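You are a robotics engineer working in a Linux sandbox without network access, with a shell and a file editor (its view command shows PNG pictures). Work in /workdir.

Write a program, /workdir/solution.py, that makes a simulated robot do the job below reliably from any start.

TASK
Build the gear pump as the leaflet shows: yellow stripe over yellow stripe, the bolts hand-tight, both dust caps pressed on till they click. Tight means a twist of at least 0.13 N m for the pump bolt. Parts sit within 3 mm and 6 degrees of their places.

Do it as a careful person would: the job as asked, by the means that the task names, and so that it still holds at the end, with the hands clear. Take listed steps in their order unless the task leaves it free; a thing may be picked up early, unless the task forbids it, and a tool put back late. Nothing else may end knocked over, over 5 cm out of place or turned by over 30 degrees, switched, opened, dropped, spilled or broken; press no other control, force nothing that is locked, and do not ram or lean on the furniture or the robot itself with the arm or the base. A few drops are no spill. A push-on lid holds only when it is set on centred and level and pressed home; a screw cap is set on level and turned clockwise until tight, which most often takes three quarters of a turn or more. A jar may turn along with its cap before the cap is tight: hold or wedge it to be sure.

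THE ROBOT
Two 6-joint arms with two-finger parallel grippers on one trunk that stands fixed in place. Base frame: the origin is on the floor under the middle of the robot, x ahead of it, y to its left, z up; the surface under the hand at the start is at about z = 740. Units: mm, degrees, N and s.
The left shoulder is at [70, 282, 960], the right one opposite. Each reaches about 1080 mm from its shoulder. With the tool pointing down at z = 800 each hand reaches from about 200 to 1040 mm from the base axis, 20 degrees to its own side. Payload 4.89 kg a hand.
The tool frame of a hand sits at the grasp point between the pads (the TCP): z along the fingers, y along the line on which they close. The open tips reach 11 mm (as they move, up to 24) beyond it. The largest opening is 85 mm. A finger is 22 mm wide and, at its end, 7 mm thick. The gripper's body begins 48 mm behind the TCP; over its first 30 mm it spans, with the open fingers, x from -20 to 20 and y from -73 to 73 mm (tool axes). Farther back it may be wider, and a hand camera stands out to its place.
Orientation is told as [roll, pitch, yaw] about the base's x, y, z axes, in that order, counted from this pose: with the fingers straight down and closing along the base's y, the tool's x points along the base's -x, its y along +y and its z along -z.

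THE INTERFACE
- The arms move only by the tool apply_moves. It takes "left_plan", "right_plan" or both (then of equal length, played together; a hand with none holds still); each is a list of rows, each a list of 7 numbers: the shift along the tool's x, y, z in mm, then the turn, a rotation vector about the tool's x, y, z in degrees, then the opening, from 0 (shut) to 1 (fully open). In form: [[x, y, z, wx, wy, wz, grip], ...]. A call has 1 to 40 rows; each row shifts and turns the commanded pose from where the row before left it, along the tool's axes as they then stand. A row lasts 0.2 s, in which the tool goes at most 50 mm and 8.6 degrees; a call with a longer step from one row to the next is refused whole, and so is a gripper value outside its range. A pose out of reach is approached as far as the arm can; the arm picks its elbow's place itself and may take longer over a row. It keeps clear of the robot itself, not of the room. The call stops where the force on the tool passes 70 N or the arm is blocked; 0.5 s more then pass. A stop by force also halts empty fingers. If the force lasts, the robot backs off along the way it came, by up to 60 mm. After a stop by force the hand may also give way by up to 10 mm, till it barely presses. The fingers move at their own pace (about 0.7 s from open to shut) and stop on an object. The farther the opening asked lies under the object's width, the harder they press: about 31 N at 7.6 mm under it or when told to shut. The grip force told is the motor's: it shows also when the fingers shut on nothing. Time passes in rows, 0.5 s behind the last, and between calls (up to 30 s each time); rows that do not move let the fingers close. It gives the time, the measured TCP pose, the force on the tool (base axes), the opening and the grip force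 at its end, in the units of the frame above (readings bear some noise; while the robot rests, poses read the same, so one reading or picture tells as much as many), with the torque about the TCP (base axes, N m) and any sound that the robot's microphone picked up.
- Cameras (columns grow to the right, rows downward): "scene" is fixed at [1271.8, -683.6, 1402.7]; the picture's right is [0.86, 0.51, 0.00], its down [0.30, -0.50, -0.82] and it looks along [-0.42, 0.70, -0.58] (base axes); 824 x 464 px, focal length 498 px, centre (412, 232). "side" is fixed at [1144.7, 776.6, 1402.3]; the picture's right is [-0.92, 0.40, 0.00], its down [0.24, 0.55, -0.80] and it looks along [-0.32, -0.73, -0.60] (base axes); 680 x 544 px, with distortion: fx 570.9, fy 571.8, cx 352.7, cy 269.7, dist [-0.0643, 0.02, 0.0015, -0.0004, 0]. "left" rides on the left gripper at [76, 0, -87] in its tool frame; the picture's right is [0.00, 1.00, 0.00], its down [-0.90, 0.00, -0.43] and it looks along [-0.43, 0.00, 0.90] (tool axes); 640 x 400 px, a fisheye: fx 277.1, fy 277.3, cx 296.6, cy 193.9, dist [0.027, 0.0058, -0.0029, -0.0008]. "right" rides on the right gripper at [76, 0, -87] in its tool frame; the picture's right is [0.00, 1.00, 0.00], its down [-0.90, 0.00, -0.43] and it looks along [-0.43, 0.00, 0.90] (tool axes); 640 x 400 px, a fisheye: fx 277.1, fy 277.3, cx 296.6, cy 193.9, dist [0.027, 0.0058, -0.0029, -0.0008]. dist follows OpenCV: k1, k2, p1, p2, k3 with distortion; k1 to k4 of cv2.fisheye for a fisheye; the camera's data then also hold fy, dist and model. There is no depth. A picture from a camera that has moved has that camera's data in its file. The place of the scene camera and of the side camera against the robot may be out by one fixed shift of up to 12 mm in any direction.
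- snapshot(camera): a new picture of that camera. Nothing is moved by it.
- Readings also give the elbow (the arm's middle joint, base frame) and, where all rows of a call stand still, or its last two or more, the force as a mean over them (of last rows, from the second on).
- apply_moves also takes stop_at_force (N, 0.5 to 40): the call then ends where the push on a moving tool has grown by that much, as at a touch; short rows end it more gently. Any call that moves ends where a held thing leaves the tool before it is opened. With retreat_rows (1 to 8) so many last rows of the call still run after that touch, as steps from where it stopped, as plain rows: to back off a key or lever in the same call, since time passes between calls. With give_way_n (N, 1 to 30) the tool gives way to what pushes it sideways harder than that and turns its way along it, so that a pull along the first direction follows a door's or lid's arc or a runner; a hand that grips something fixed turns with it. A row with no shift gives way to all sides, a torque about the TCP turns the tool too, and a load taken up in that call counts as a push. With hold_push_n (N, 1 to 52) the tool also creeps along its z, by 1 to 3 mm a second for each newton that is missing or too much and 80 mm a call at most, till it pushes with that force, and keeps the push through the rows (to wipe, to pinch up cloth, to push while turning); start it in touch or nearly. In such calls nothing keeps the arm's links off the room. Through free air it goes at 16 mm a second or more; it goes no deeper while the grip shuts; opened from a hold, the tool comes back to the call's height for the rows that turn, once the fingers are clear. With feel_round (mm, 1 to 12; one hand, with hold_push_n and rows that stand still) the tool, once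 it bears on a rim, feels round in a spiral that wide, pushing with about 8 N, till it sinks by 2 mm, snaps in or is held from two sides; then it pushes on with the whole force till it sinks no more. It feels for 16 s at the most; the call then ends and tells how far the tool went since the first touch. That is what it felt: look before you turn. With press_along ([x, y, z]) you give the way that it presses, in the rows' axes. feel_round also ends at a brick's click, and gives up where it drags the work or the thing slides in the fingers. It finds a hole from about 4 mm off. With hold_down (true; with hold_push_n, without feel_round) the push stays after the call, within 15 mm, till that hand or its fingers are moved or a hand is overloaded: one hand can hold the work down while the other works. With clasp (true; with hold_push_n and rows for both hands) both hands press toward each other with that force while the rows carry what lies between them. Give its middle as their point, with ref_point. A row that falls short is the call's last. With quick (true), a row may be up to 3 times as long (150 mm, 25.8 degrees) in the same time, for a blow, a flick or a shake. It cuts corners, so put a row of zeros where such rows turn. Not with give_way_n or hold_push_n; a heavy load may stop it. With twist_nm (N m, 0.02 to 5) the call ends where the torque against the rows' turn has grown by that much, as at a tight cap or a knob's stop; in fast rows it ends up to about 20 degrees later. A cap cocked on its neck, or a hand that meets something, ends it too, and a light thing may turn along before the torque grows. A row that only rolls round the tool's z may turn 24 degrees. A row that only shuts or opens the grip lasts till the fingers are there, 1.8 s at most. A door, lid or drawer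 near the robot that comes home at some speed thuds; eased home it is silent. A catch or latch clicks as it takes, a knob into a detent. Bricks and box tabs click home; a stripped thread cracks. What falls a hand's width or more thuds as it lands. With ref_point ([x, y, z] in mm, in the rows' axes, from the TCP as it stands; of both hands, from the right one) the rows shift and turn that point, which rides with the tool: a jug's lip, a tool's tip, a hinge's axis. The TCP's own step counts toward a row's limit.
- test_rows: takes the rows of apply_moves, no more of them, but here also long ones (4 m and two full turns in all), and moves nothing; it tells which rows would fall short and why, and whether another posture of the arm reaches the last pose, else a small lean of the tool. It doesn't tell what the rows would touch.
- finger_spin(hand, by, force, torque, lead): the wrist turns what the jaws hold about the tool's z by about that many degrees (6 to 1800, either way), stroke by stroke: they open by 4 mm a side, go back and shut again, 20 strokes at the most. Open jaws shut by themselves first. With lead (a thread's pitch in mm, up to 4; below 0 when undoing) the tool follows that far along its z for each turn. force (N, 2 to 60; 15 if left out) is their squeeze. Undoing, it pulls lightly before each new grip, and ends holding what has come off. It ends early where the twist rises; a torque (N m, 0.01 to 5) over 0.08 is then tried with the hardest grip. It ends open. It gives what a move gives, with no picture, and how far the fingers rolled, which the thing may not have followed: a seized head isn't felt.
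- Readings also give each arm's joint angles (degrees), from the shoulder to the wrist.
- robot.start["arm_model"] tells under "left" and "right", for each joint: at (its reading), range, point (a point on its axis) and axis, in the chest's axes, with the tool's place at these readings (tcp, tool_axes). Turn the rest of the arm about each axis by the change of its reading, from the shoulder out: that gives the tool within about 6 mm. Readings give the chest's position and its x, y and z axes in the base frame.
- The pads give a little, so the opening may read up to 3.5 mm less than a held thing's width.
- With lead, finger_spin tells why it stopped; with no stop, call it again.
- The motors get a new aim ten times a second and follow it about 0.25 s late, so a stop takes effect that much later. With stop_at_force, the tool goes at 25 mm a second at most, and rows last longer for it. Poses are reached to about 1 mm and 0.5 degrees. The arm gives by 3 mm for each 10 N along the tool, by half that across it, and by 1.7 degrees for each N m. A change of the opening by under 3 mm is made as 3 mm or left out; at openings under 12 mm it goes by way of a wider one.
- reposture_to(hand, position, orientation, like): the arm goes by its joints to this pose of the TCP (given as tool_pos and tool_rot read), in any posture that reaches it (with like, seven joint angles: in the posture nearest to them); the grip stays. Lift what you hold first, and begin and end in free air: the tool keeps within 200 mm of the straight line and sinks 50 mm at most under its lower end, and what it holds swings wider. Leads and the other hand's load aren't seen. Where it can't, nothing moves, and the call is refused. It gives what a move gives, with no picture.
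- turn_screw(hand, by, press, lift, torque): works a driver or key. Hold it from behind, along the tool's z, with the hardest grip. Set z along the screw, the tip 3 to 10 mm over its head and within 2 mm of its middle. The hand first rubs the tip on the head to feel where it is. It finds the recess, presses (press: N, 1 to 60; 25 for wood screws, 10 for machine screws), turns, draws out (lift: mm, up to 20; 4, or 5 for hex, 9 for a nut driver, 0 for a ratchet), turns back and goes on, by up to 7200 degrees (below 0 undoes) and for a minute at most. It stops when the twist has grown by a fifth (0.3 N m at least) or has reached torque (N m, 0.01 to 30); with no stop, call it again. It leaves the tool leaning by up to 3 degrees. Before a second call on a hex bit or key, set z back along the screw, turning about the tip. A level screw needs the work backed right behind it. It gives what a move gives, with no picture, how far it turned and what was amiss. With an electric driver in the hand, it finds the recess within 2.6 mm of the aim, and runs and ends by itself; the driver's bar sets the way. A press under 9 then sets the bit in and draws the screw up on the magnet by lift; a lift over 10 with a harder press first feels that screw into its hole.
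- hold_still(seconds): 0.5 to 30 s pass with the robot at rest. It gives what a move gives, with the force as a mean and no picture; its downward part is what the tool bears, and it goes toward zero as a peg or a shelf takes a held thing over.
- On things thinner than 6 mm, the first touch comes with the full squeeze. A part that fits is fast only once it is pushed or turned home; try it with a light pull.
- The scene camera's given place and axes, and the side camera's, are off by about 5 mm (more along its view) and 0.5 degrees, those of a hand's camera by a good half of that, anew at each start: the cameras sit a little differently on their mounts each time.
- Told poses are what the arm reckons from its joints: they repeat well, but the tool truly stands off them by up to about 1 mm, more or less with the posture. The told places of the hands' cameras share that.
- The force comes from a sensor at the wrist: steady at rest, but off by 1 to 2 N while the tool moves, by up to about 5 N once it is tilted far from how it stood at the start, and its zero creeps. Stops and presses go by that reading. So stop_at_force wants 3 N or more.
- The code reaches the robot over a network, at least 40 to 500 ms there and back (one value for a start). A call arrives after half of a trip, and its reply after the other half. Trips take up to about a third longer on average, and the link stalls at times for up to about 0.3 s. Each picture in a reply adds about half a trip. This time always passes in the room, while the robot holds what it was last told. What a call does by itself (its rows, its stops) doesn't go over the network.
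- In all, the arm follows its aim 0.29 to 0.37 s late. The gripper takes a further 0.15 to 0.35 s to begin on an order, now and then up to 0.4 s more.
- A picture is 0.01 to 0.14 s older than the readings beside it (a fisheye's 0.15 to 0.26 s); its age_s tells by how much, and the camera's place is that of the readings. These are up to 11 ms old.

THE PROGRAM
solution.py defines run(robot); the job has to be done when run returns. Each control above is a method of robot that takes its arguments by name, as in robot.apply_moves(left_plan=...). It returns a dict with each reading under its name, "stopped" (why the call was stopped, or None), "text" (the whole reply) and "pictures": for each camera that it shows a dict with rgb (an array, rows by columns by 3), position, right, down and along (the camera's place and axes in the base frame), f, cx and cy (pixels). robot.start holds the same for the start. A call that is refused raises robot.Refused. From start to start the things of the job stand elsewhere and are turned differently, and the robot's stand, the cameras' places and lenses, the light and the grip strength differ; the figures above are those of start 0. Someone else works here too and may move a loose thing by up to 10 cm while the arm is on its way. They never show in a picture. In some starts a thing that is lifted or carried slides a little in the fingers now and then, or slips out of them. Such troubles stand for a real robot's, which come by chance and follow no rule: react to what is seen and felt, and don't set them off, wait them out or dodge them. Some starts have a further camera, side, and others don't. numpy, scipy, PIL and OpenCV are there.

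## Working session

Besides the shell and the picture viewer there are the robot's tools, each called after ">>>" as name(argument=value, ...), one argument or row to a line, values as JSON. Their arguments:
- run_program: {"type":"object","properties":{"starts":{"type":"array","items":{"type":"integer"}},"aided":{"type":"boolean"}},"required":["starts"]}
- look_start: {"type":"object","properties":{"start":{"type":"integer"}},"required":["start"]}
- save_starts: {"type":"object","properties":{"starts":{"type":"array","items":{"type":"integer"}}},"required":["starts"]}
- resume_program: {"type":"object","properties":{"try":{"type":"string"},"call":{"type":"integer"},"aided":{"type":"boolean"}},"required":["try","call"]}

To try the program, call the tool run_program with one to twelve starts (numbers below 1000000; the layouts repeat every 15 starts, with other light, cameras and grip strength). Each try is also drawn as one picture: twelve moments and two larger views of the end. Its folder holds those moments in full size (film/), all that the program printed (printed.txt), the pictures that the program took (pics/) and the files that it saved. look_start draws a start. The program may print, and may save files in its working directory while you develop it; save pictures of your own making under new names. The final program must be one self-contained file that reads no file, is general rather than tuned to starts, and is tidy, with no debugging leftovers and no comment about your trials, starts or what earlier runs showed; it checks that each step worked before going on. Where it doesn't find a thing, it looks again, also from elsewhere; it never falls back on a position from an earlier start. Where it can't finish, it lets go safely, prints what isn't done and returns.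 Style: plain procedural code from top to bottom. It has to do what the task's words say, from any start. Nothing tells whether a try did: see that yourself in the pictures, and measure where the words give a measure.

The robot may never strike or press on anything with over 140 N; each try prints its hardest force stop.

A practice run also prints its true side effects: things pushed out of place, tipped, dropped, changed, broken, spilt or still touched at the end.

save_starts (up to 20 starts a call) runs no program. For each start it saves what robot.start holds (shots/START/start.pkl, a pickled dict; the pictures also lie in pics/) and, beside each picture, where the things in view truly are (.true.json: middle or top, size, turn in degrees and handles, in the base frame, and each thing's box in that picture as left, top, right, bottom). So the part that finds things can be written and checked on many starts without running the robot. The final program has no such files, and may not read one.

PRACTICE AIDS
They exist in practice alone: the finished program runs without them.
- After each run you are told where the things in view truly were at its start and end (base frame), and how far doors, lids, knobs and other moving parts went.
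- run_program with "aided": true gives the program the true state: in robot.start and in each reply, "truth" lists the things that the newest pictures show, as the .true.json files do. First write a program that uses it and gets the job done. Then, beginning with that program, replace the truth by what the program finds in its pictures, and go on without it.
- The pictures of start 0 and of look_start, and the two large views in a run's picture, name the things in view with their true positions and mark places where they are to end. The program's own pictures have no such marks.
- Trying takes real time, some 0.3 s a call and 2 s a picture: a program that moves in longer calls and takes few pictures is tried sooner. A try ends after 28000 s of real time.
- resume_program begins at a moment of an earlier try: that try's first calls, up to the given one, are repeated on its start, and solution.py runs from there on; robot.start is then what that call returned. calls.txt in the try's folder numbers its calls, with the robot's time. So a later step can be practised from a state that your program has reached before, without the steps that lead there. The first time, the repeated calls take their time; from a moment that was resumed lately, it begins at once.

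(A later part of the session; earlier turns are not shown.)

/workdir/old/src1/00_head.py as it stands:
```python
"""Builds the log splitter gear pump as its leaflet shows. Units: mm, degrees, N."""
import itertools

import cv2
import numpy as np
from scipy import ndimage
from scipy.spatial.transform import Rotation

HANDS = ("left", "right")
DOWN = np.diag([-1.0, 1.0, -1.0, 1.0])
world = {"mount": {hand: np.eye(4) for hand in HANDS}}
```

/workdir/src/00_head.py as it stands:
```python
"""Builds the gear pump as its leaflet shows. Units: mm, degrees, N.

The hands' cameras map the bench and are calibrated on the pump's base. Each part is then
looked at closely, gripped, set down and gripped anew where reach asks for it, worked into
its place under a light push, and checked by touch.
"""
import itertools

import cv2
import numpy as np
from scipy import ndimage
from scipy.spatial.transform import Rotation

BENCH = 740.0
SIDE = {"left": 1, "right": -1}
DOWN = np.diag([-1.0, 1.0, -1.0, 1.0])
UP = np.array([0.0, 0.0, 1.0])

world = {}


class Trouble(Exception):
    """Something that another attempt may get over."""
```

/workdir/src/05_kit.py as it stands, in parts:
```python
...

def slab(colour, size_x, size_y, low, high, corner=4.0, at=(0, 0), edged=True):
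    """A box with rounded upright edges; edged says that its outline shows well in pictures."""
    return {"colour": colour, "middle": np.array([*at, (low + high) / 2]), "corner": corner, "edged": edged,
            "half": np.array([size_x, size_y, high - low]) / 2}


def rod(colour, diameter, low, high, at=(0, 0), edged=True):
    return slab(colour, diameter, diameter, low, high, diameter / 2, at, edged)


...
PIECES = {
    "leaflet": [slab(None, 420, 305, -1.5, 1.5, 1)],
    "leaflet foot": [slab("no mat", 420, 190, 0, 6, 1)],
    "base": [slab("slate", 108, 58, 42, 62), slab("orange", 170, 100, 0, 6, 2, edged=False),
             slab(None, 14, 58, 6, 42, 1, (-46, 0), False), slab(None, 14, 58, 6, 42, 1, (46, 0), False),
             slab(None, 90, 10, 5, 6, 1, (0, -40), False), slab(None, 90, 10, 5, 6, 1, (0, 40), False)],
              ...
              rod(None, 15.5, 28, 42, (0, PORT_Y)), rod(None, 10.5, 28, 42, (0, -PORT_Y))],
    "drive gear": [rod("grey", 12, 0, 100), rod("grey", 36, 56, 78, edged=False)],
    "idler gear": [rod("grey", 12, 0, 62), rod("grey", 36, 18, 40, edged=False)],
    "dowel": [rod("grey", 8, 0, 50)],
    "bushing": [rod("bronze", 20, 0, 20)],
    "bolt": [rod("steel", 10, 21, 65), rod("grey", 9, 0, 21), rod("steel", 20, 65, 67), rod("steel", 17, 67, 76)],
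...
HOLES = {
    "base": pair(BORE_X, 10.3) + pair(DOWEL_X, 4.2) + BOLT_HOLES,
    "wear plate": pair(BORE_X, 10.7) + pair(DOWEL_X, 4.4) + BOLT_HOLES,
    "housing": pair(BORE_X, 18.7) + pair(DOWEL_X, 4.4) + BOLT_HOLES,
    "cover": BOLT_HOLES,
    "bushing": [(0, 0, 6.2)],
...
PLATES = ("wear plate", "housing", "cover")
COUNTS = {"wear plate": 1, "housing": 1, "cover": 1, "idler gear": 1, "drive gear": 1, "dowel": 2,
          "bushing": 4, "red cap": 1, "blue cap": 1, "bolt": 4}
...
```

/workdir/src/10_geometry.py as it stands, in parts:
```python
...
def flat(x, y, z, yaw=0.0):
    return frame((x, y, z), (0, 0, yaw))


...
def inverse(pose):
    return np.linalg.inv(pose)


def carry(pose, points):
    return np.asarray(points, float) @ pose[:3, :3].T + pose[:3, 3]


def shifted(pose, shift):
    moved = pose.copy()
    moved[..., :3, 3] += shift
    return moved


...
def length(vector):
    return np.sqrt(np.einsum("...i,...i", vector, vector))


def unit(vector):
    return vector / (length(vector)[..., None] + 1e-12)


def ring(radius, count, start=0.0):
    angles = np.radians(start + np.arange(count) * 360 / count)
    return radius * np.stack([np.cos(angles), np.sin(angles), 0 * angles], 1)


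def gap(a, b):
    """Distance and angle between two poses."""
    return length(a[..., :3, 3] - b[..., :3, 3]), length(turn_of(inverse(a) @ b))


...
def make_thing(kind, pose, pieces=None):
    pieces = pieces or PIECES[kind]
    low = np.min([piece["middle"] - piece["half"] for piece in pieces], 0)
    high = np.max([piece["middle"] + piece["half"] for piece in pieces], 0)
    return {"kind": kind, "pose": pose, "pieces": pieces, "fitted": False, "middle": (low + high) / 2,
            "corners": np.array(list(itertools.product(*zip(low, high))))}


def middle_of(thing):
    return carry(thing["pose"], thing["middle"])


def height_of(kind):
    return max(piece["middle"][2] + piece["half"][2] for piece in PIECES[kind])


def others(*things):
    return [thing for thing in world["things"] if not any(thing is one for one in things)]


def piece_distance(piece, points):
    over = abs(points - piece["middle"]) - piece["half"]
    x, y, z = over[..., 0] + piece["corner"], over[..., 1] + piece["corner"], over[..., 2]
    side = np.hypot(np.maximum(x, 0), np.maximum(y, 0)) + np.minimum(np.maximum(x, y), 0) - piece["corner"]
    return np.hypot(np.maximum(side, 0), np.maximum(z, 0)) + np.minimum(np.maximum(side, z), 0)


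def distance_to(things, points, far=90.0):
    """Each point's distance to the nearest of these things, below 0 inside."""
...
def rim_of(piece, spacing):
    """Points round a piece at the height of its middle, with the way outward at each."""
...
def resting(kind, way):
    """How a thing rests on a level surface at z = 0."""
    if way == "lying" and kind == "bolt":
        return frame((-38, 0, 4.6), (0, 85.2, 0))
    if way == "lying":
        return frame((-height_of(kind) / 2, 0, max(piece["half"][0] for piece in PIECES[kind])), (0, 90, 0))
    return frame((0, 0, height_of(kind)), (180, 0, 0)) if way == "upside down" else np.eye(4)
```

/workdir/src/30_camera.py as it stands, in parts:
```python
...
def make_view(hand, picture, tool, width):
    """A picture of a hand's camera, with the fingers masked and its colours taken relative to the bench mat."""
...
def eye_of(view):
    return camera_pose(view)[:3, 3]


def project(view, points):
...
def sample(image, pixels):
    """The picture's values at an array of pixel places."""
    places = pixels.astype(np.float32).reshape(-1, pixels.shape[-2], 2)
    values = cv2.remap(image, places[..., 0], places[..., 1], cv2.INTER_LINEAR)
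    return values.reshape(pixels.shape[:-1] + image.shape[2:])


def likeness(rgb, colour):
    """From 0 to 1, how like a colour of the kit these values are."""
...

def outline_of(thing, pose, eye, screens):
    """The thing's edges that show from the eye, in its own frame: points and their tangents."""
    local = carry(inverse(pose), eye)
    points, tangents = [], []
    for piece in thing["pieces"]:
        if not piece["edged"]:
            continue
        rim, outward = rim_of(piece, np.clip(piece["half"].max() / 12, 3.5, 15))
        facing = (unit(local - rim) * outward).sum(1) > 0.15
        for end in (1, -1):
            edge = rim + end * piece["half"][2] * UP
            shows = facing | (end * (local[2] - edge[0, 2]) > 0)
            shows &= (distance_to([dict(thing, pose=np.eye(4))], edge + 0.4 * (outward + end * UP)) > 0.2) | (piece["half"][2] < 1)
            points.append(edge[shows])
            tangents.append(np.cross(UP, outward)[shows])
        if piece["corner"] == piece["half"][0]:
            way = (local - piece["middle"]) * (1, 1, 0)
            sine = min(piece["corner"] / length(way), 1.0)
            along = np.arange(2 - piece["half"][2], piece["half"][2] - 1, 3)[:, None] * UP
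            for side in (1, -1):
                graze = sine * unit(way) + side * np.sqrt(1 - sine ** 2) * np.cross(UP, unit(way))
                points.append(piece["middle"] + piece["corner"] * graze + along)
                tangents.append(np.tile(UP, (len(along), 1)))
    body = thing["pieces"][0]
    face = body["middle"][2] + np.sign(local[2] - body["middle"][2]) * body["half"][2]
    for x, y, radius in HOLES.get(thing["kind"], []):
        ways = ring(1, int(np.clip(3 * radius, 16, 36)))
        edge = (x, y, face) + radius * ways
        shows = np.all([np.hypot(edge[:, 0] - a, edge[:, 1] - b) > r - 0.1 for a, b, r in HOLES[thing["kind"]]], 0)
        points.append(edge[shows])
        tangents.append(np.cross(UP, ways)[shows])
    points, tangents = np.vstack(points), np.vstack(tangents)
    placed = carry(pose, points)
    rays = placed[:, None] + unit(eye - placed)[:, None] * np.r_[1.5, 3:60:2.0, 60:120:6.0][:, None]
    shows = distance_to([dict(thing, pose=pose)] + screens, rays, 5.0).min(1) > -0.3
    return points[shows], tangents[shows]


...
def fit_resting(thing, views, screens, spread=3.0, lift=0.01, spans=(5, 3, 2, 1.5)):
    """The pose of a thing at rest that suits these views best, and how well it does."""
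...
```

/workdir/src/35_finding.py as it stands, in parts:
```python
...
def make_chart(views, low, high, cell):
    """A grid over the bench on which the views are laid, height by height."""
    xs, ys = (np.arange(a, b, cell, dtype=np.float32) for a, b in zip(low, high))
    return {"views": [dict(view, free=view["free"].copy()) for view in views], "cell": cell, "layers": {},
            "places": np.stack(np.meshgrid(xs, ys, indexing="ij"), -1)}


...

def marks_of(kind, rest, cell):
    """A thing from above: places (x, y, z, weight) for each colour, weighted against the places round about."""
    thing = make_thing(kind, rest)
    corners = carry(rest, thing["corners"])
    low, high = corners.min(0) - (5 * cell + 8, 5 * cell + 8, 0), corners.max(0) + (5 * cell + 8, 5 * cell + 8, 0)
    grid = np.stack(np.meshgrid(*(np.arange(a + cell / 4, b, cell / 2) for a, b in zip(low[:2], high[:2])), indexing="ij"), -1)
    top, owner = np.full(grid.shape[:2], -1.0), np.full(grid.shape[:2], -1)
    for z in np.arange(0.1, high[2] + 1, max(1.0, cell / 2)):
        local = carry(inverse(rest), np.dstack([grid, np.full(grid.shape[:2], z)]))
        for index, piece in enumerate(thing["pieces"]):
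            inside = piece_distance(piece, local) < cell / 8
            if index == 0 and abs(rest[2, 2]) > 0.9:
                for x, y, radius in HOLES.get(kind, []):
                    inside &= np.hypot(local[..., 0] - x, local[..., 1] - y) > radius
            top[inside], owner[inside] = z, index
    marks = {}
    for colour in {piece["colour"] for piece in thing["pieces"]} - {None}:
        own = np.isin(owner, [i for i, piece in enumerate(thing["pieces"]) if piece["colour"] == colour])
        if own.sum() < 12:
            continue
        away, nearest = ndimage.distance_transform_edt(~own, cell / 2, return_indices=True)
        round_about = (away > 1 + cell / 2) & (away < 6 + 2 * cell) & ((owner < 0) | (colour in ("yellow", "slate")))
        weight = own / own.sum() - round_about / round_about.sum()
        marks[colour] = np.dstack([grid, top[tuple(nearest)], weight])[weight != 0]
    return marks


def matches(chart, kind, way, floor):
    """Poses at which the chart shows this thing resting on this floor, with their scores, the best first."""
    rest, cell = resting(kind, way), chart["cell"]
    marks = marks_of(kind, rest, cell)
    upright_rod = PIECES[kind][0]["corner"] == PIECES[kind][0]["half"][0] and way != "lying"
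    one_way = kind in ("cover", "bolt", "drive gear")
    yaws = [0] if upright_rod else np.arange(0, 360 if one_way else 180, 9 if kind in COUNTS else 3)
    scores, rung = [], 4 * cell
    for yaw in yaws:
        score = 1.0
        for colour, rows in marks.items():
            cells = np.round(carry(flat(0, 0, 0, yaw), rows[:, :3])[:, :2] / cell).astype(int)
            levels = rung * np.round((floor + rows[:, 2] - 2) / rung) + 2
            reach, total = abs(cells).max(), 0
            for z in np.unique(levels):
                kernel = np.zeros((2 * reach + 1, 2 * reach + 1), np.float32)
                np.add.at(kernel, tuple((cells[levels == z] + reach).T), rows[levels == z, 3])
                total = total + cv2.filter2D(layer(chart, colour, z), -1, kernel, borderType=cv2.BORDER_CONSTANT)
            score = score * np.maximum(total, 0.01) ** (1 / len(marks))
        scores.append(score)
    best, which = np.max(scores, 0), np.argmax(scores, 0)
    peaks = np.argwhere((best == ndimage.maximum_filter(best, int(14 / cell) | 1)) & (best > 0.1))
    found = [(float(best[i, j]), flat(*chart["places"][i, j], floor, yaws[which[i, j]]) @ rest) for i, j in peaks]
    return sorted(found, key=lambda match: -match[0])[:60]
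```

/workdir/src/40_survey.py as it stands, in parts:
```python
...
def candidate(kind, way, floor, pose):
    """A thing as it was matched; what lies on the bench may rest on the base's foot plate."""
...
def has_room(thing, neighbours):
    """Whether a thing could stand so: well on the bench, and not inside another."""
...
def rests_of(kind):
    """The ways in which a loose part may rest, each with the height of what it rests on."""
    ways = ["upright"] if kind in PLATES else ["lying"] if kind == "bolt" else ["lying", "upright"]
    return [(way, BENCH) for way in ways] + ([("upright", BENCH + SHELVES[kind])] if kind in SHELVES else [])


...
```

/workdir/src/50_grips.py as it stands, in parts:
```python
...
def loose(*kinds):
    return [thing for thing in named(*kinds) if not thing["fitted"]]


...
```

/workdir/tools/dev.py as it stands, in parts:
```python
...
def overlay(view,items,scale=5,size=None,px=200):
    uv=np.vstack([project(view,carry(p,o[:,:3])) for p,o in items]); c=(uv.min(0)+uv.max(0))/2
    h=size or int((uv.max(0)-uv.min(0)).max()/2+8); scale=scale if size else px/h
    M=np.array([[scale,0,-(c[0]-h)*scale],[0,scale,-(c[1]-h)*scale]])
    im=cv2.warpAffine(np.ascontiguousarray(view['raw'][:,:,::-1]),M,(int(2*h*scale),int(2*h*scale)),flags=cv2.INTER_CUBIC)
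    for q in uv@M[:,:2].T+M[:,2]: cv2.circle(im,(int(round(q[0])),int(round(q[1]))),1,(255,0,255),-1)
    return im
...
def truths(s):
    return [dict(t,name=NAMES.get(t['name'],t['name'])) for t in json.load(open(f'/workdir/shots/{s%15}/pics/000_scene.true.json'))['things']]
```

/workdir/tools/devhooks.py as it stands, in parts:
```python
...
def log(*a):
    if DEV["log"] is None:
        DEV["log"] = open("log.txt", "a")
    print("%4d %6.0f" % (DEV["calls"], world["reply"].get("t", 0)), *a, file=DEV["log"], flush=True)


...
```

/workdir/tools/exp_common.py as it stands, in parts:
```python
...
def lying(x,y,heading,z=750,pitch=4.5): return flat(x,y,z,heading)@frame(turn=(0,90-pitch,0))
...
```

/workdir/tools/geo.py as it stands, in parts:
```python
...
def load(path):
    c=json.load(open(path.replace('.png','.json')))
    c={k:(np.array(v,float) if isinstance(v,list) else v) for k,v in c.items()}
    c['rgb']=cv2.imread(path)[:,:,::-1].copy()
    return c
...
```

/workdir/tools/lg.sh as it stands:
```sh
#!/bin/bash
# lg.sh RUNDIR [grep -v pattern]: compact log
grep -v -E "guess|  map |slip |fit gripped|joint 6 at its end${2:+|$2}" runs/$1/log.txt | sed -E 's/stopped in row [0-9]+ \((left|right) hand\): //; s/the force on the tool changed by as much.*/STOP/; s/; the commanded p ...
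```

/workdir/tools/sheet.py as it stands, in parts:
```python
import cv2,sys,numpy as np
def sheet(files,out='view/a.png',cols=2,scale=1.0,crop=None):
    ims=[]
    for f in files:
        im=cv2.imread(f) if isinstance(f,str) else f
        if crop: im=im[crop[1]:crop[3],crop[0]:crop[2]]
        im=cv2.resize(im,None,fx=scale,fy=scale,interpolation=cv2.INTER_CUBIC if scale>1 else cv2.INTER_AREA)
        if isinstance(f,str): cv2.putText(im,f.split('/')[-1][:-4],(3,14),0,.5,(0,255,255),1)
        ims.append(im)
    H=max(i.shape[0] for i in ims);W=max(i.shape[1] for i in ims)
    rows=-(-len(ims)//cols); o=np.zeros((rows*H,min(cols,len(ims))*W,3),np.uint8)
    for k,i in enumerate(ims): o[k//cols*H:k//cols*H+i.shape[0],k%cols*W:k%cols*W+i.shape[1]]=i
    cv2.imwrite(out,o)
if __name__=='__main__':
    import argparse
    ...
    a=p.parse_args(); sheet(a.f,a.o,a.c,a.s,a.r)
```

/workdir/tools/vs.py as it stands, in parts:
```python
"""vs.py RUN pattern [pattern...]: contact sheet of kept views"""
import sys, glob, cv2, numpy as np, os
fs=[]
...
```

View /workdir/view/a.png

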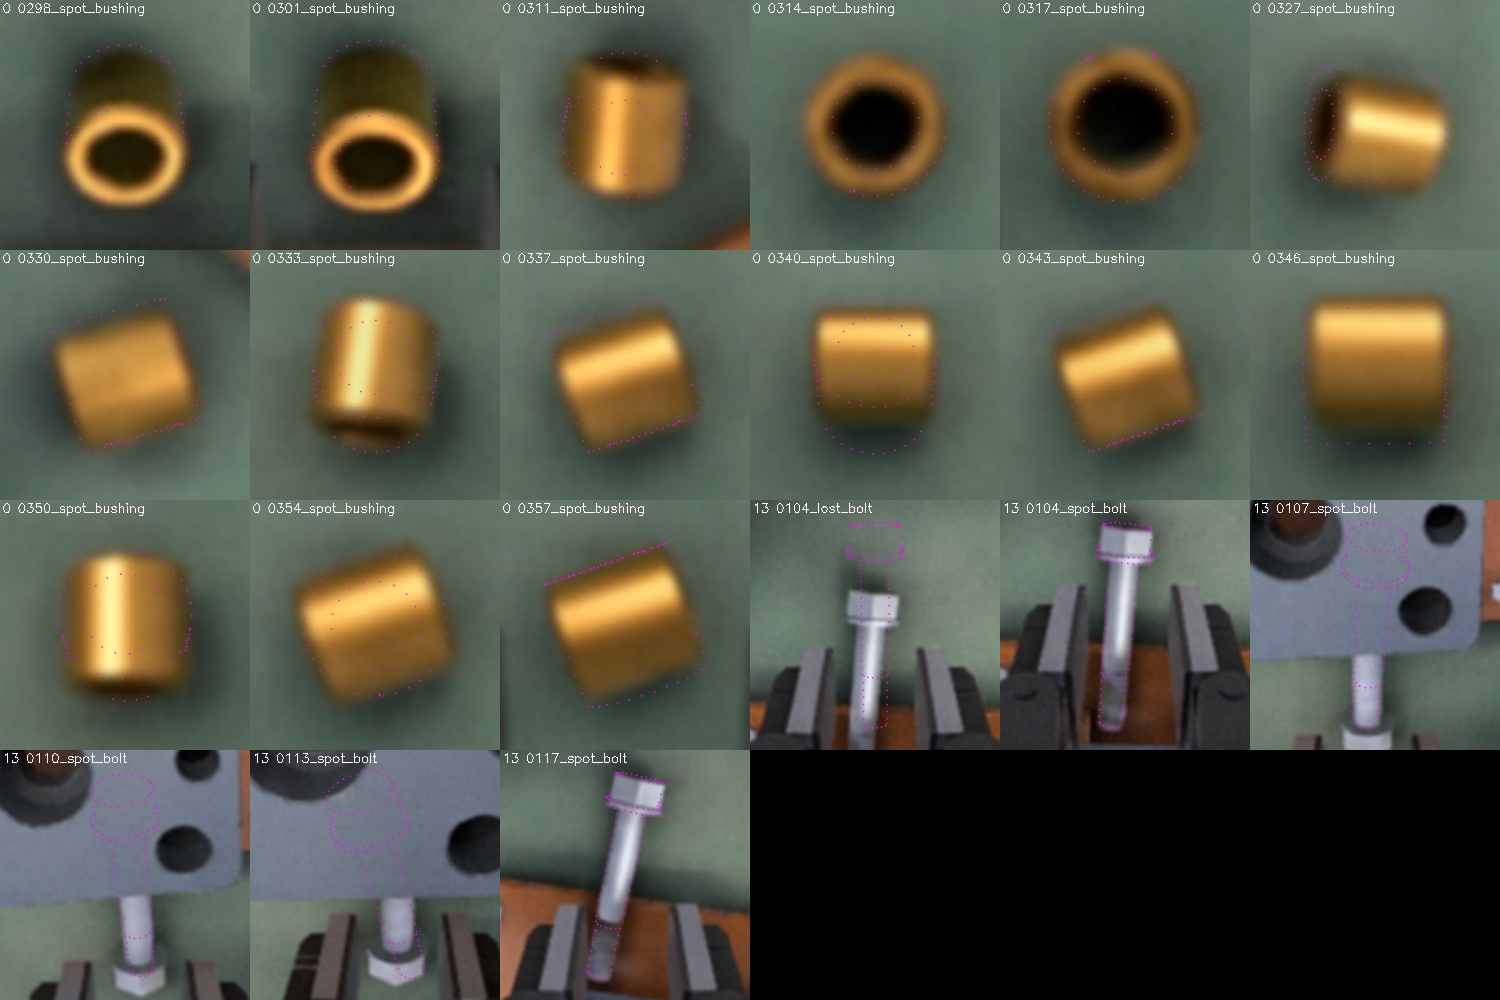

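```bash
cd /workdir
python - <<'EOF'
import json
d=json.load(open('/workdir/shots/0/pics/000_scene.true.json'))
print(d.keys()); print(d['things'][0]); print([t for t in d['things'] if 'bolt' in t['name']][0])
EOF
python - <<'EOF'
p='/workdir/src/30_camera.py'; s=open(p).read()
s=s.replace('''def outline_of(thing, pose, eye, screens):''','''def in_sight(points, eye, screens):
    """Whether nothing of these things stands between each point and the eye."""
    rays = points[:, None] + unit(eye - points)[:, None] * np.r_[1.5, 3:60:2.0, 60:120:6.0][:, None]
    return distance_to(screens, rays, 5.0).min(1) > -0.3


def outline_of(thing, pose, eye, screens):''')
s=s.replace('''    placed = carry(pose, points)
    rays = placed[:, None] + unit(eye - placed)[:, None] * np.r_[1.5, 3:60:2.0, 60:120:6.0][:, None]
    shows = distance_to([dict(thing, pose=pose)] + screens, rays, 5.0).min(1) > -0.3
''','''    shows = in_sight(carry(pose, points), eye, [dict(thing, pose=pose)] + screens)
''')
open(p,'w').write(s)
EOF
cat > tools/t12.py <<'EOF'
"""dataset of close views from runs"""
from dev import *
def runviews(run):
    out=[]
    for f in sorted(glob.glob(f'runs/{run}/s[0-9]*.pkl')):
        n=int(f[-8:-4]); d=pickle.load(open(f,'rb'))
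        if not d['state']['pump'].get('left') is None and any(t['kind']=='bolt' for t in d['state']['things']): out.append((n,d))
    return out
def getview(run,n,d):
    c=json.load(open(f'runs/{run}/pics/{n:03d}_{d["hand"]}.json')); c['rgb']=cv2.imread(f'runs/{run}/pics/{n:03d}_{d["hand"]}.png')[:,:,::-1].copy()
    v=make_view(d['hand'],c,d['tool'],d['width']); v['raw']=c['rgb']; return v
def target(d):
    tip=carry(d['tool'],(0,0,50)); L=[t for t in d['state']['things'] if t['kind'] in COUNTS and not t['fitted']]
    return min(L,key=lambda t:length(middle_of(t)-tip)) if L else None
if __name__=='__main__':
    ims=[]
    for run,ns in (('016_start4',(148,151,171,174,219,222,241,244)),('016_start0',(151,154,174,177,222,245,248)),('016_start13',(166,169,173))):
        for n,d in runviews(run):
            if n in ns:
                world.update(d['state']); v=getview(run,n,d); t=target(d)
                tr=min(truths(int(run.split('start')[1])),key=lambda q:length(np.array(q['centre'])-middle_of(t)))
                P=flat(*tr['centre'][:2],t['pose'][2,3]); H=height_of(t['kind']); r=PIECES[t['kind']][0]['corner']
                pts=[ring(r-0.8,24)+(0,0,H),ring(r,24)+(0,0,H-.8)]
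                if t['kind']=='dowel': pts.append(ring(4.5,24)+(0,0,26))
                else: pts.append(ring(18,48)+(0,0,H-22))
                im=overlay(v,[(P,np.vstack(pts))],px=125); ims.append(cv2.resize(im,(250,250)))
    while len(ims)%6: ims.append(ims[0]*0)
    cv2.imwrite('view/a.png',np.vstack([np.hstack(ims[i:i+6]) for i in range(0,len(ims),6)]))
EOF
python tools/t12.py
```

```text
dict_keys(['time_s', 'things'])
{'name': 'bronze bushing', 'centre': [739.0, -76.0, 750.0], 'size': [20.0, 20.0, 20.0], 'yaw': -115.0, 'tilt': 0, 'foot_top_z': [740.0, 760.0], 'box': [337, 259, 347, 272]}
{'name': 'pump bolt', 'centre': [680.0, 207.0, 747.0], 'size': [20.0, 20.0, 76.0], 'yaw': -177.0, 'tilt': 85, 'foot_top_z': [733.0, 762.0], 'box': [385, 189, 395, 208]}Traceback (most recent call last):
  File "/workdir/tools/t12.py", line 20, in <module>
    world.update(d['state']); v=getview(run,n,d); t=target(d)
                                ~~~~~~~^^^^^^^^^
  File "/workdir/tools/t12.py", line 10, in getview
    c=json.load(open(f'runs/{run}/pics/{n:03d}_{d["hand"]}.json')); c['rgb']=cv2.imread(f'runs/{run}/pics/{n:03d}_{d["hand"]}.png')[:,:,::-1].copy()
                ~~~~^^^^^^^^^^^^^^^^^^^^^^^^^^^^^^^^^^^^^^^^^^^^^
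FileNotFoundError: [Errno 2] No such file or directory: 'runs/016_start4/pics/148_left.json'
```

View /workdir/view/a.png

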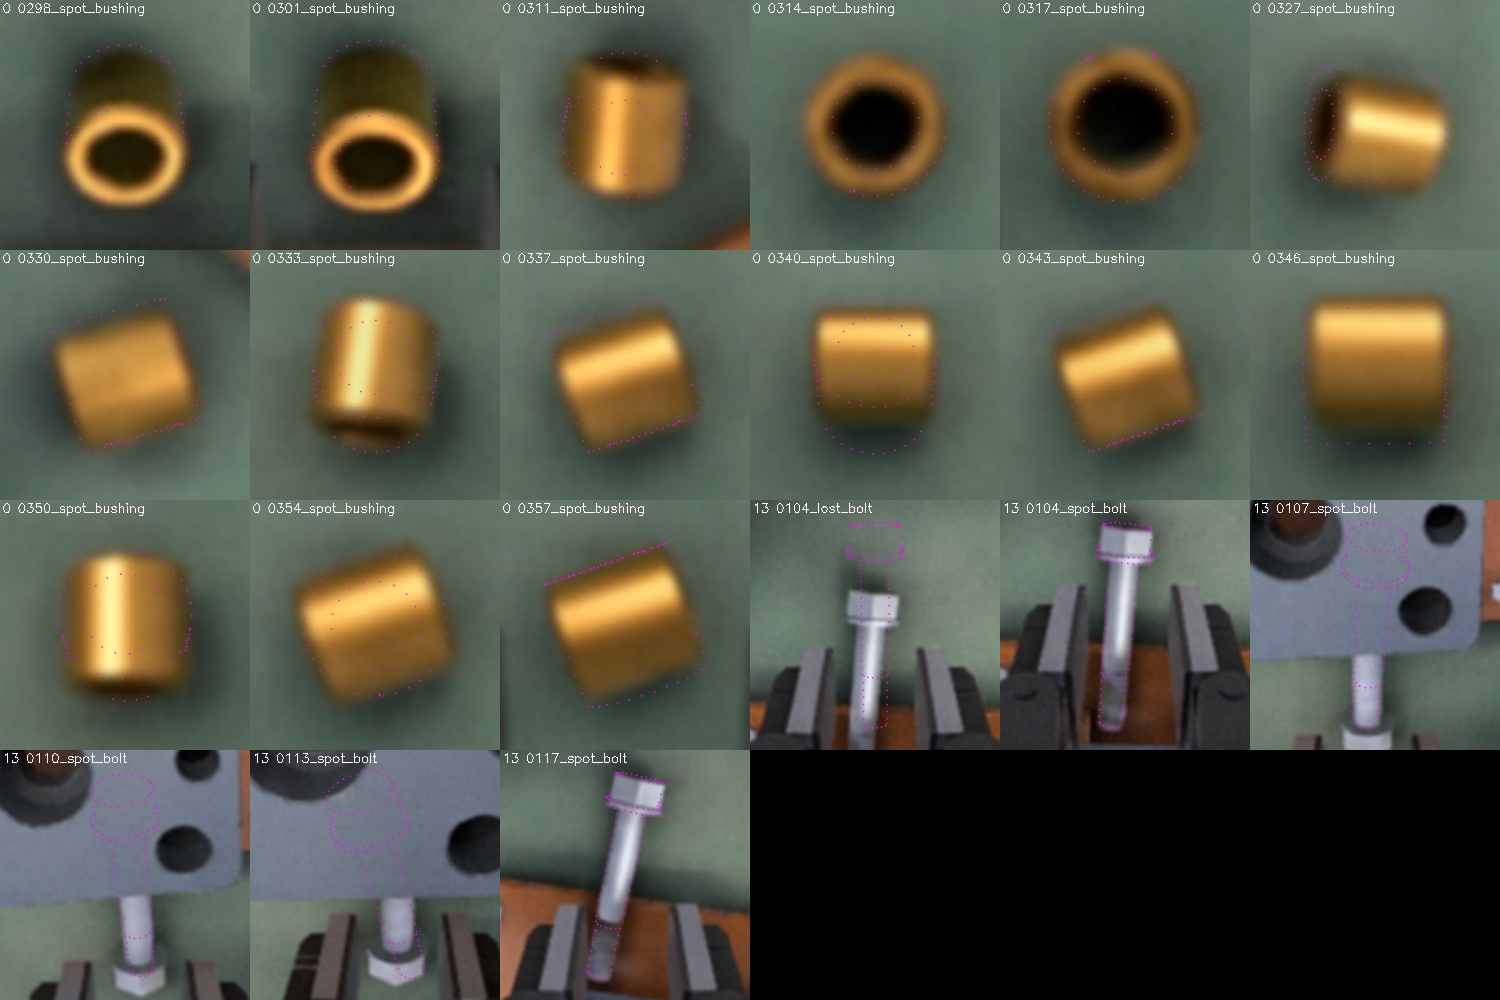

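```bash
cd /workdir; ls runs/016_start4/pics/*.png | sed 's/.*\///' | tr '\n' ' '; ls runs/016_start4 | wc -l; du -sh runs/016_start4; df -h /workdir | tail -1; ls runs/016_start4/s0*.pkl | wc -l
```

```text
000_left.png 000_right.png 000_scene.png 000_side.png 003_left.png 007_left.png 011_left.png 014_left.png 018_left.png 023_left.png 027_left.png 032_right.png 036_right.png 040_right.png 043_right.png 047_right.png 052_right.png 056_right.png 060_right.png 064_right.png 067_right.png 071_right.png 075_right.png 078_right.png 082_right.png 085_right.png 091_left.png 094_left.png 098_left.png 101_left.png 105_left.png 108_left.png 112_left.png 115_left.png 119_left.png 122_left.png 127_left.png 131_left.png 135_left.png 140_left.png 153_left.png 156_left.png 160_left.png 165_left.png 177_left.png 180_left.png 185_left.png 189_left.png 203_left.png 206_left.png 210_left.png 215_left.png 231_left.png 234_left.png 239_left.png 243_left.png 256_left.png 260_left.png 264_left.png 268_left.png 280_left.png 283_left.png 288_left.png 292_left.png 306_right.png 309_right.png 314_right.png 318_right.png 333_left.png 336_left.png 341_left.png 346_left.png 358_left.png 361_left.png 365_left.png 371_left.png 384_right.png 387_right.png 391_right.png 400_right.png 404_right.png 408_right.png 412_right.png 424_right.png 428_right.png 431_right.png 435_right.png 439_right.png 461_right.png 465_right.png 468_right.png 472_right.png 476_right.png 498_right.png 502_right.png 505_right.png 509_right.png 513_right.png 533_right.png 538_right.png 541_right.png 545_right.png 555_left.png 558_left.png 562_left.png 566_left.png 587_left.png 593_left.png 596_left.png 600_left.png 604_left.png 617_right.png 620_right.png 624_right.png 628_right.png 195
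47M	runs/016_start4
/dev/vda        252G  1.9G   80G   3% /
111
```

```bash
cd /workdir; python - <<'EOF'
p='/workdir/tools/t12.py'; s=open(p).read()
s=s.replace('''    c=json.load(open(f'runs/{run}/pics/{n:03d}_{d["hand"]}.json')); c['rgb']=cv2.imread(f'runs/{run}/pics/{n:03d}_{d["hand"]}.png')[:,:,::-1].copy()
''','''    S=[int(f[-8:-4]) for f in sorted(glob.glob(f'runs/{run}/s[0-9]*.pkl'))]
    P=sorted([f for f in glob.glob(f'runs/{run}/pics/*.png') if '/000_' not in f],key=lambda f:int(os.path.basename(f).split('_')[0]))
    f=P[len(P)-len(S)+S.index(n)]
    c=json.load(open(f[:-4]+'.json')); c['rgb']=cv2.imread(f)[:,:,::-1].copy()
''')
open(p,'w').write(s)
EOF
python tools/t12.py
```

```text
(no output)
```

View /workdir/view/a.png

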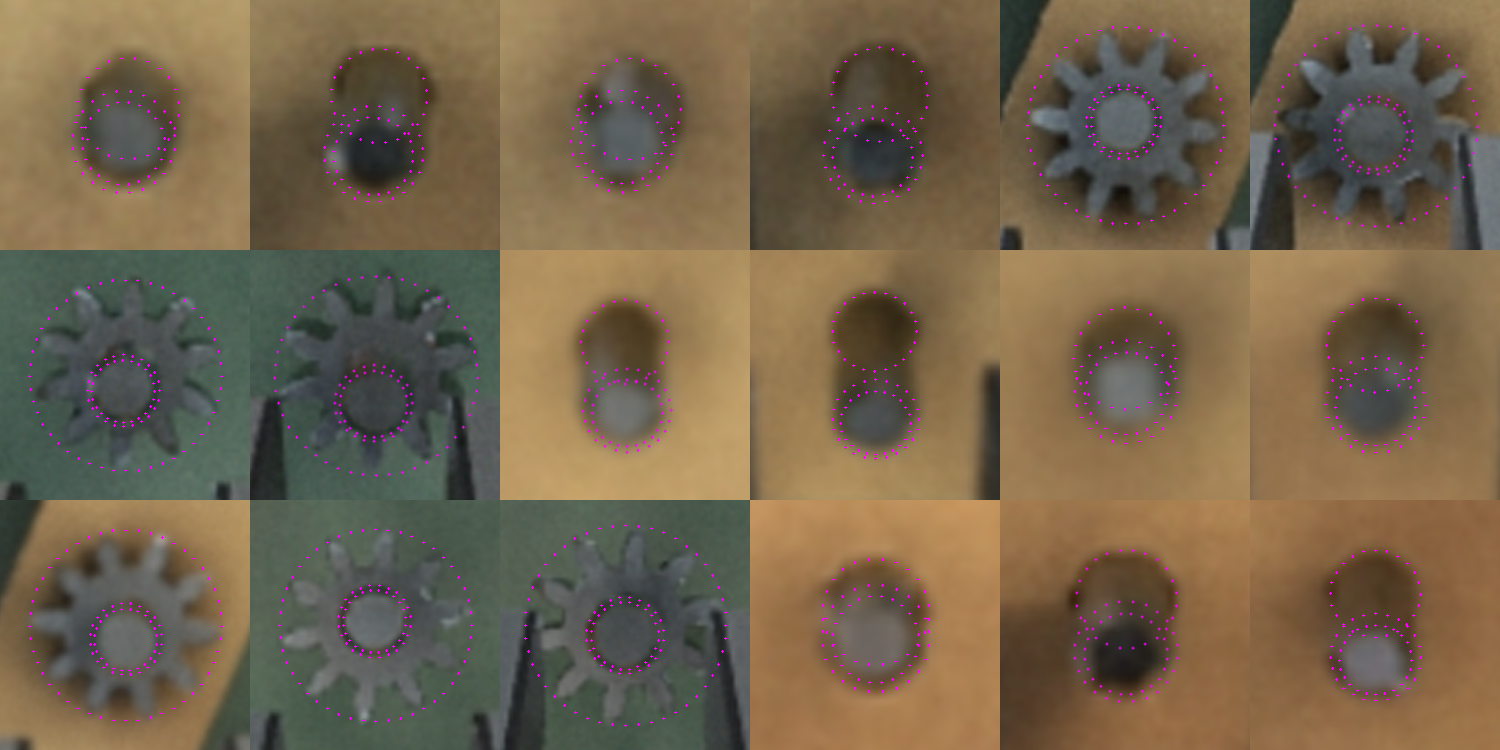

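```bash
cd /workdir; python - <<'EOF'
p='/workdir/src/05_kit.py'; s=open(p).read()
s=s.replace('''def slab(colour, size_x, size_y, low, high, corner=4.0, at=(0, 0), edged=True):
    """A box with rounded upright edges; edged says that its outline shows well in pictures."""
    return {"colour": colour, "middle": np.array([*at, (low + high) / 2]), "corner": corner, "edged": edged,
            "half": np.array([size_x, size_y, high - low]) / 2}


def rod(colour, diameter, low, high, at=(0, 0), edged=True):
    return slab(colour, diameter, diameter, low, high, diameter / 2, at, edged)
''','''def slab(colour, size_x, size_y, low, high, corner=4.0, at=(0, 0), edged=True):
    """A box with rounded upright edges; edged says that its outline shows well in pictures."""
    return {"colour": colour, "middle": np.array([*at, (low + high) / 2]), "corner": corner, "edged": edged,
            "half": np.array([size_x, size_y, high - low]) / 2, "chamfer": 0.0}


def rod(colour, diameter, low, high, at=(0, 0), edged=True, chamfer=0.0):
    return dict(slab(colour, diameter, diameter, low, high, diameter / 2, at, edged), chamfer=chamfer)
''')
s=s.replace('''[rod("grey", 12, 0, 100), rod''','''[rod("grey", 12, 0, 100, chamfer=1.0), rod''').replace('''[rod("grey", 12, 0, 62), rod''','''[rod("grey", 12, 0, 62, chamfer=1.0), rod''')
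s=s.replace('''[rod("grey", 8, 0, 50)]''','''[rod("grey", 8, 0, 50, chamfer=1.0)]''').replace('''[rod("bronze", 20, 0, 20)]''','''[rod("bronze", 20, 0, 20, chamfer=0.4)]''')
open(p,'w').write(s)
p='/workdir/src/30_camera.py'; s=open(p).read()
a=s.index('        rim, outward = rim_of(piece, np.clip'); b=s.index('    body = thing["pieces"][0]')
s=s[:a]+'''        rim, outward = rim_of(piece, np.clip(piece["half"][:2].max() / 3, 2, 5) if piece["half"].max() < 100 else 15)
        facing = (unit(local - rim) * outward).sum(1) > 0.15
        for end in (1, -1):
            edge = rim + end * piece["half"][2] * UP
            face_shows = end * (local[2] - edge[0, 2]) > 0
            shows = facing | face_shows
            shows &= (distance_to([dict(thing, pose=np.eye(4))], edge + 0.4 * (outward + end * UP)) > 0.2) | (piece["half"][2] < 1)
            points.append((edge - piece["chamfer"] * (outward if face_shows else end * UP))[shows])
            tangents.append(np.cross(UP, outward)[shows])
        if piece["corner"] == piece["half"][0]:
            way = (local - piece["middle"]) * (1, 1, 0)
            sine, spacing = min(piece["corner"] / length(way), 1.0), 2.5 * length(local - piece["middle"]) / length(way)
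            along = np.arange(spacing / 2 - piece["half"][2], piece["half"][2] - spacing / 3, spacing)[:, None] * UP
            for side in (1, -1):
                graze = sine * unit(way) + side * np.sqrt(1 - sine ** 2) * np.cross(UP, unit(way))
                points.append(piece["middle"] + piece["corner"] * graze + along)
                tangents.append(np.tile(UP, (len(along), 1)))
'''+s[b:]
open(p,'w').write(s)
p='/workdir/src/35_finding.py'; s=open(p).read()
a=s.index('def marks_of'); b=s.index('def matches')
s=s[:a]+'''@functools.cache
def marks_of(kind, way, cell):
    """A thing from above: for each colour, places (x, y, z, weight) that have it and, weighted below 0, that do not."""
    rest = resting(kind, way)
    thing = make_thing(kind, rest)
    corners = carry(rest, thing["corners"])
    low, high = corners.min(0) - (5 * cell + 8, 5 * cell + 8, 0), corners.max(0) + (5 * cell + 8, 5 * cell + 8, 0)
    grid = np.stack(np.meshgrid(*(np.arange(a + cell / 4, b, cell / 2) for a, b in zip(low[:2], high[:2])), indexing="ij"), -1)
    top, owner = np.full(grid.shape[:2], -1.0), np.full(grid.shape[:2], -1)
    for z in np.arange(0.1, high[2] + 1, max(1.0, cell / 2)):
        local = carry(inverse(rest), np.dstack([grid, np.full(grid.shape[:2], z)]))
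        for index, piece in enumerate(thing["pieces"]):
            inside = piece_distance(piece, local) < cell / 8
            if index == 0 and abs(rest[2, 2]) > 0.9:
                for x, y, radius in HOLES.get(kind, []):
                    inside &= np.hypot(local[..., 0] - x, local[..., 1] - y) > radius
            top[inside], owner[inside] = z, index
    marks = {}
    for colour in {piece["colour"] for piece in thing["pieces"]} - {None}:
        own = np.isin(owner, [i for i, piece in enumerate(thing["pieces"]) if piece["colour"] == colour])
        if own.sum() < 12:
            continue
        away, nearest = ndimage.distance_transform_edt(~own, cell / 2, return_indices=True)
        round_about = (away > 1 + cell / 2) & (away < 6 + 2 * cell) & ((owner < 0) | (colour in ("yellow", "slate")))
        bore = round_about & ndimage.binary_fill_holes(own) & (kind == "bushing")
        weight = own / own.sum() - round_about / round_about.sum() - 0.5 * bore / max(bore.sum(), 1)
        marks[colour] = np.dstack([grid, top[tuple(nearest)], weight])[weight != 0]
    return marks


def evidence(thing, views, screens):
    """How well the views show a resting part's colours where they belong, and not round about."""
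    placing, scores = thing["pose"] @ inverse(resting(thing["kind"], thing["way"])), []
    for colour, rows in marks_of(thing["kind"], thing["way"], 3.0 if thing["kind"] in PLATES else 1.5).items():
        points, total, seen = carry(placing, rows[:, :3]), 0, 0
        for view in views:
            pixels = project(view, points)
            shows = sample(view["free"], pixels)
            shows[rows[:, 3] > 0] &= in_sight(points[rows[:, 3] > 0] + UP, eye_of(view), screens)
            total, seen = total + shows * likeness(sample(view["rgb"], pixels), colour), seen + shows.astype(int)
        body, about = np.maximum(rows[:, 3], 0), np.maximum(-rows[:, 3], 0)
        if body @ (seen > 0) > 0.25:
            scores.append(body @ total / (body @ seen) - about.sum() * (about @ total) / (about @ seen + 1e-6))
    return np.exp(np.mean(np.log(np.maximum(scores, 0.01)))) if scores else 0.0


'''+s[b:]
s=s.replace("marks = marks_of(kind, rest, cell)","marks = marks_of(kind, way, cell)")
open(p,'w').write(s)
p='/workdir/src/00_head.py'; s=open(p).read()
s=s.replace("import itertools\n","import functools\nimport itertools\n")
open(p,'w').write(s)
EOF
cat > tools/t13.py <<'EOF'
"""true/false guess statistics on close views"""
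from t12 import *
import collections
rng=np.random.default_rng(0); T=collections.defaultdict(list); F=collections.defaultdict(list)
for run in sys.argv[1:]:
    s=int(run.split('start')[1]); tr=truths(s)
    for n,d in runviews(run):
        if d['state']['held'] or n<101 or d['state']['grip'][d['hand']]==0: continue
        world.update(d['state']); v=None; cam=d['tool']@NOM
        for t in loose(*COUNTS):
            loc=carry(inverse(cam),middle_of(t))
            if length(loc)>235 or loc[2]/length(loc)<0.88: continue
            q=min([q for q in tr if q['name']==t['kind']],key=lambda q:length(np.array(q['centre'])-middle_of(t)))
            if length(np.array(q['centre'])-middle_of(t))>4 or (t['way']=='lying')!=(t['kind']=='bolt'): continue
            v=v or getview(run,n,d); nb=others(t)
            g=dict(t,pose=shifted(t['pose'],(np.array(q['centre'])-middle_of(t)+rng.normal(0,1.2,3))*(1,1,0)))
            g['pose'],sh=fit_resting(g,[v],nb); e=evidence(g,[v],nb); err=length((middle_of(g)-q['centre'])[:2])
            T[t['kind']].append((e,sh,err,s,n))
            ch=make_chart([v],middle_of(t)[:2]-120,middle_of(t)[:2]+120,1.5)
            for way,floor in rests_of(t['kind']):
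                for sc,p in matches(ch,t['kind'],way,floor)[:5]:
                    c=candidate(t['kind'],way,floor,p)
                    if not has_room(c,nb): continue
                    c['pose'],sh=fit_resting(c,[v],nb)
                    same=way==t['way'] and floor==t['floor']
                    if same and length(middle_of(c)-middle_of(g))<5 and (way=='upright' or gap(c['pose'],g['pose'])[1]<20): continue
                    F[t['kind'],'same' if same else 'other'].append((evidence(c,[v],nb),sh,length(middle_of(c)-middle_of(g)),s,n))
for k,a in T.items():
    a=np.array(a); o=np.argsort(a[:,0]*a[:,1])
    print(f'{k:11s} n={len(a)} ev med {np.median(a[:,0]):.2f} share med {np.median(a[:,1]):.2f} err med {np.median(a[:,2]):.1f} max {a[:,2].max():.1f} worst:',' '.join(f'{e:.2f}/{h:.2f}/{r:.1f}@{s:.0f}.{n:.0f}' for e,h,r,s,n in a[o[:3]]))
    for w in('same','other'):
        if F[k,w]:
            a=np.array(F[k,w]); o=np.argsort(-a[:,0]*a[:,1]); print(f'     false {w} n={len(a)}',' '.join(f'{e:.2f}/{h:.2f}/{r:.0f}@{s:.0f}.{n:.0f}' for e,h,r,s,n in a[o[:4]]))
EOF
time python tools/t13.py 016_start4 016_start0 016_start13
```

```text
Traceback (most recent call last):
  File "/workdir/tools/t13.py", line 17, in <module>
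    g['pose'],sh=fit_resting(g,[v],nb); e=evidence(g,[v],nb); err=length((middle_of(g)-q['centre'])[:2])
                 ~~~~~~~~~~~^^^^^^^^^^
  File "/workdir/src/30_camera.py", line 166, in fit_resting
    numbers, share = fit_edges(thing, lambda numbers: [(view, pose_for(numbers)) for view in views],
                     ~~~~~~~~~^^^^^^^^^^^^^^^^^^^^^^^^^^^^^^^^^^^^^^^^^^^^^^^^^^^^^^^^^^^^^^^^^^^^^^
  File "/workdir/src/30_camera.py", line 135, in fit_edges
    outlines = [outline_of(thing, pose, eye_of(view), list(screens)) for view, pose in pairs]
                ~~~~~~~~~~^^^^^^^^^^^^^^^^^^^^^^^^^^^^^^^^^^^^^^^^^^
  File "/workdir/src/30_camera.py", line 85, in outline_of
    points.append((edge - piece["chamfer"] * (outward if face_shows else end * UP))[shows])
                          ~~~~~^^^^^^^^^^^
KeyError: 'chamfer'

real	0m0.346s
user	0m0.504s
sys	0m0.040s
```

```bash
cd /workdir; python - <<'EOF'
p='/workdir/tools/t12.py'; s=open(p).read()
s=s.replace('''d=pickle.load(open(f,'rb'))
''','''d=pickle.load(open(f,'rb'))
        for t in d['state']['things']:
            if t['kind'] in PIECES: t['pieces']=PIECES[t['kind']]
''')
open(p,'w').write(s)
EOF
time python tools/t13.py 016_start4 016_start0 016_start13
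```

```text
wear plate  n=5 ev med 0.79 share med 0.96 err med 0.6 max 0.9 worst: 0.79/0.92/0.0@0.202 0.78/0.93/0.7@4.199 0.79/0.96/0.6@4.196
     false same n=18 0.31/0.30/30@4.104 0.31/0.28/18@0.202 0.27/0.28/35@4.104 0.30/0.24/35@4.199
bushing     n=25 ev med 0.63 share med 0.90 err med 0.4 max 2.1 worst: 0.00/0.41/0.8@13.121 0.11/0.45/2.1@4.107 0.57/0.75/0.6@13.147
     false same n=24 0.16/0.26/16@4.293 0.15/0.24/15@4.316 0.11/0.29/95@13.144 0.13/0.20/16@0.301
     false other n=52 0.47/0.52/1@0.298 0.36/0.61/1@13.144 0.49/0.45/1@0.301 0.37/0.59/1@13.144
idler gear  n=13 ev med 0.41 share med 0.65 err med 1.0 max 2.1 worst: 0.00/0.00/1.1@4.148 0.00/0.00/2.1@13.166 0.00/0.00/1.4@13.180
     false same n=40 0.19/0.50/15@13.173 0.16/0.57/15@13.176 0.09/0.81/144@4.148 0.11/0.69/121@4.222
     false other n=66 0.21/0.71/150@0.174 0.16/0.70/149@0.222 0.20/0.53/126@4.174 0.22/0.49/127@4.148
dowel       n=22 ev med 0.27 share med 0.84 err med 0.6 max 6.0 worst: 0.00/0.42/1.0@4.148 0.00/0.50/0.4@4.151 0.00/0.25/2.2@13.169
     false same n=68 0.51/0.66/71@4.151 0.52/0.56/107@4.151 0.53/0.54/95@4.171 0.52/0.52/94@13.166
     false other n=78 0.53/0.74/123@4.151 0.59/0.59/85@4.151 0.49/0.69/92@4.148 0.49/0.69/128@4.148
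bolt        n=8 ev med 0.68 share med 0.77 err med 0.8 max 1.3 worst: 0.68/0.64/1.3@13.233 0.57/0.77/0.7@4.382 0.68/0.70/0.9@4.151
     false same n=13 0.17/0.51/111@13.233 0.19/0.43/117@4.379 0.18/0.41/117@4.382 0.13/0.23/51@13.233
drive gear  n=4 ev med 0.43 share med 0.88 err med 0.8 max 1.2 worst: 0.41/0.85/0.9@4.241 0.39/0.97/0.5@4.244 0.44/0.88/1.2@0.248
     false same n=14 0.18/0.38/96@0.245 0.19/0.21/128@0.248 0.08/0.41/151@4.241 0.09/0.26/146@0.248
     false other n=16 0.38/0.23/38@4.241 0.36/0.21/37@0.245 0.36/0.20/36@0.245 0.34/0.21/35@0.245
housing     n=4 ev med 0.86 share med 0.96 err med 0.8 max 0.9 worst: 0.86/0.92/0.5@0.277 0.85/0.94/0.9@4.268 0.85/1.00/0.8@4.265
     false same n=16 0.35/0.43/30@0.277 0.38/0.34/30@4.268 0.28/0.32/31@4.265 0.25/0.27/31@4.265
cover       n=2 ev med 0.55 share med 0.88 err med 0.7 max 0.7 worst: 0.51/0.91/0.7@4.340 0.58/0.86/0.6@4.337
     false same n=6 0.18/0.45/23@4.340 0.19/0.24/28@4.337 0.17/0.22/28@4.340 0.23/0.07/34@4.340
red cap     n=5 ev med 0.40 share med 0.47 err med 0.9 max 1.6 worst: 0.00/0.00/1.6@0.104 0.00/0.00/0.7@0.107 0.40/0.78/0.2@4.540
     false other n=3 0.61/0.38/2@4.533 0.36/0.59/2@4.540 0.60/0.19/2@4.536
blue cap    n=5 ev med 0.72 share med 0.71 err med 0.5 max 0.8 worst: 0.21/0.61/0.8@4.564 0.57/0.57/0.7@4.560 0.72/0.71/0.5@4.557
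     false other n=5 0.71/0.40/4@4.557 0.80/0.33/3@13.233 0.82/0.31/3@13.236 0.57/0.37/4@4.560
real	0m21.512s
user	0m21.707s
sys	0m0.068s
```

```bash
cd /workdir; S=250 python tools/vs.py '016_start4/v*cap*' '016_start4/v*held_bush*' '016_start4/v*held_bolt*'  '016_start4/v*cover_cover*' | head -1
```

```text
19
```

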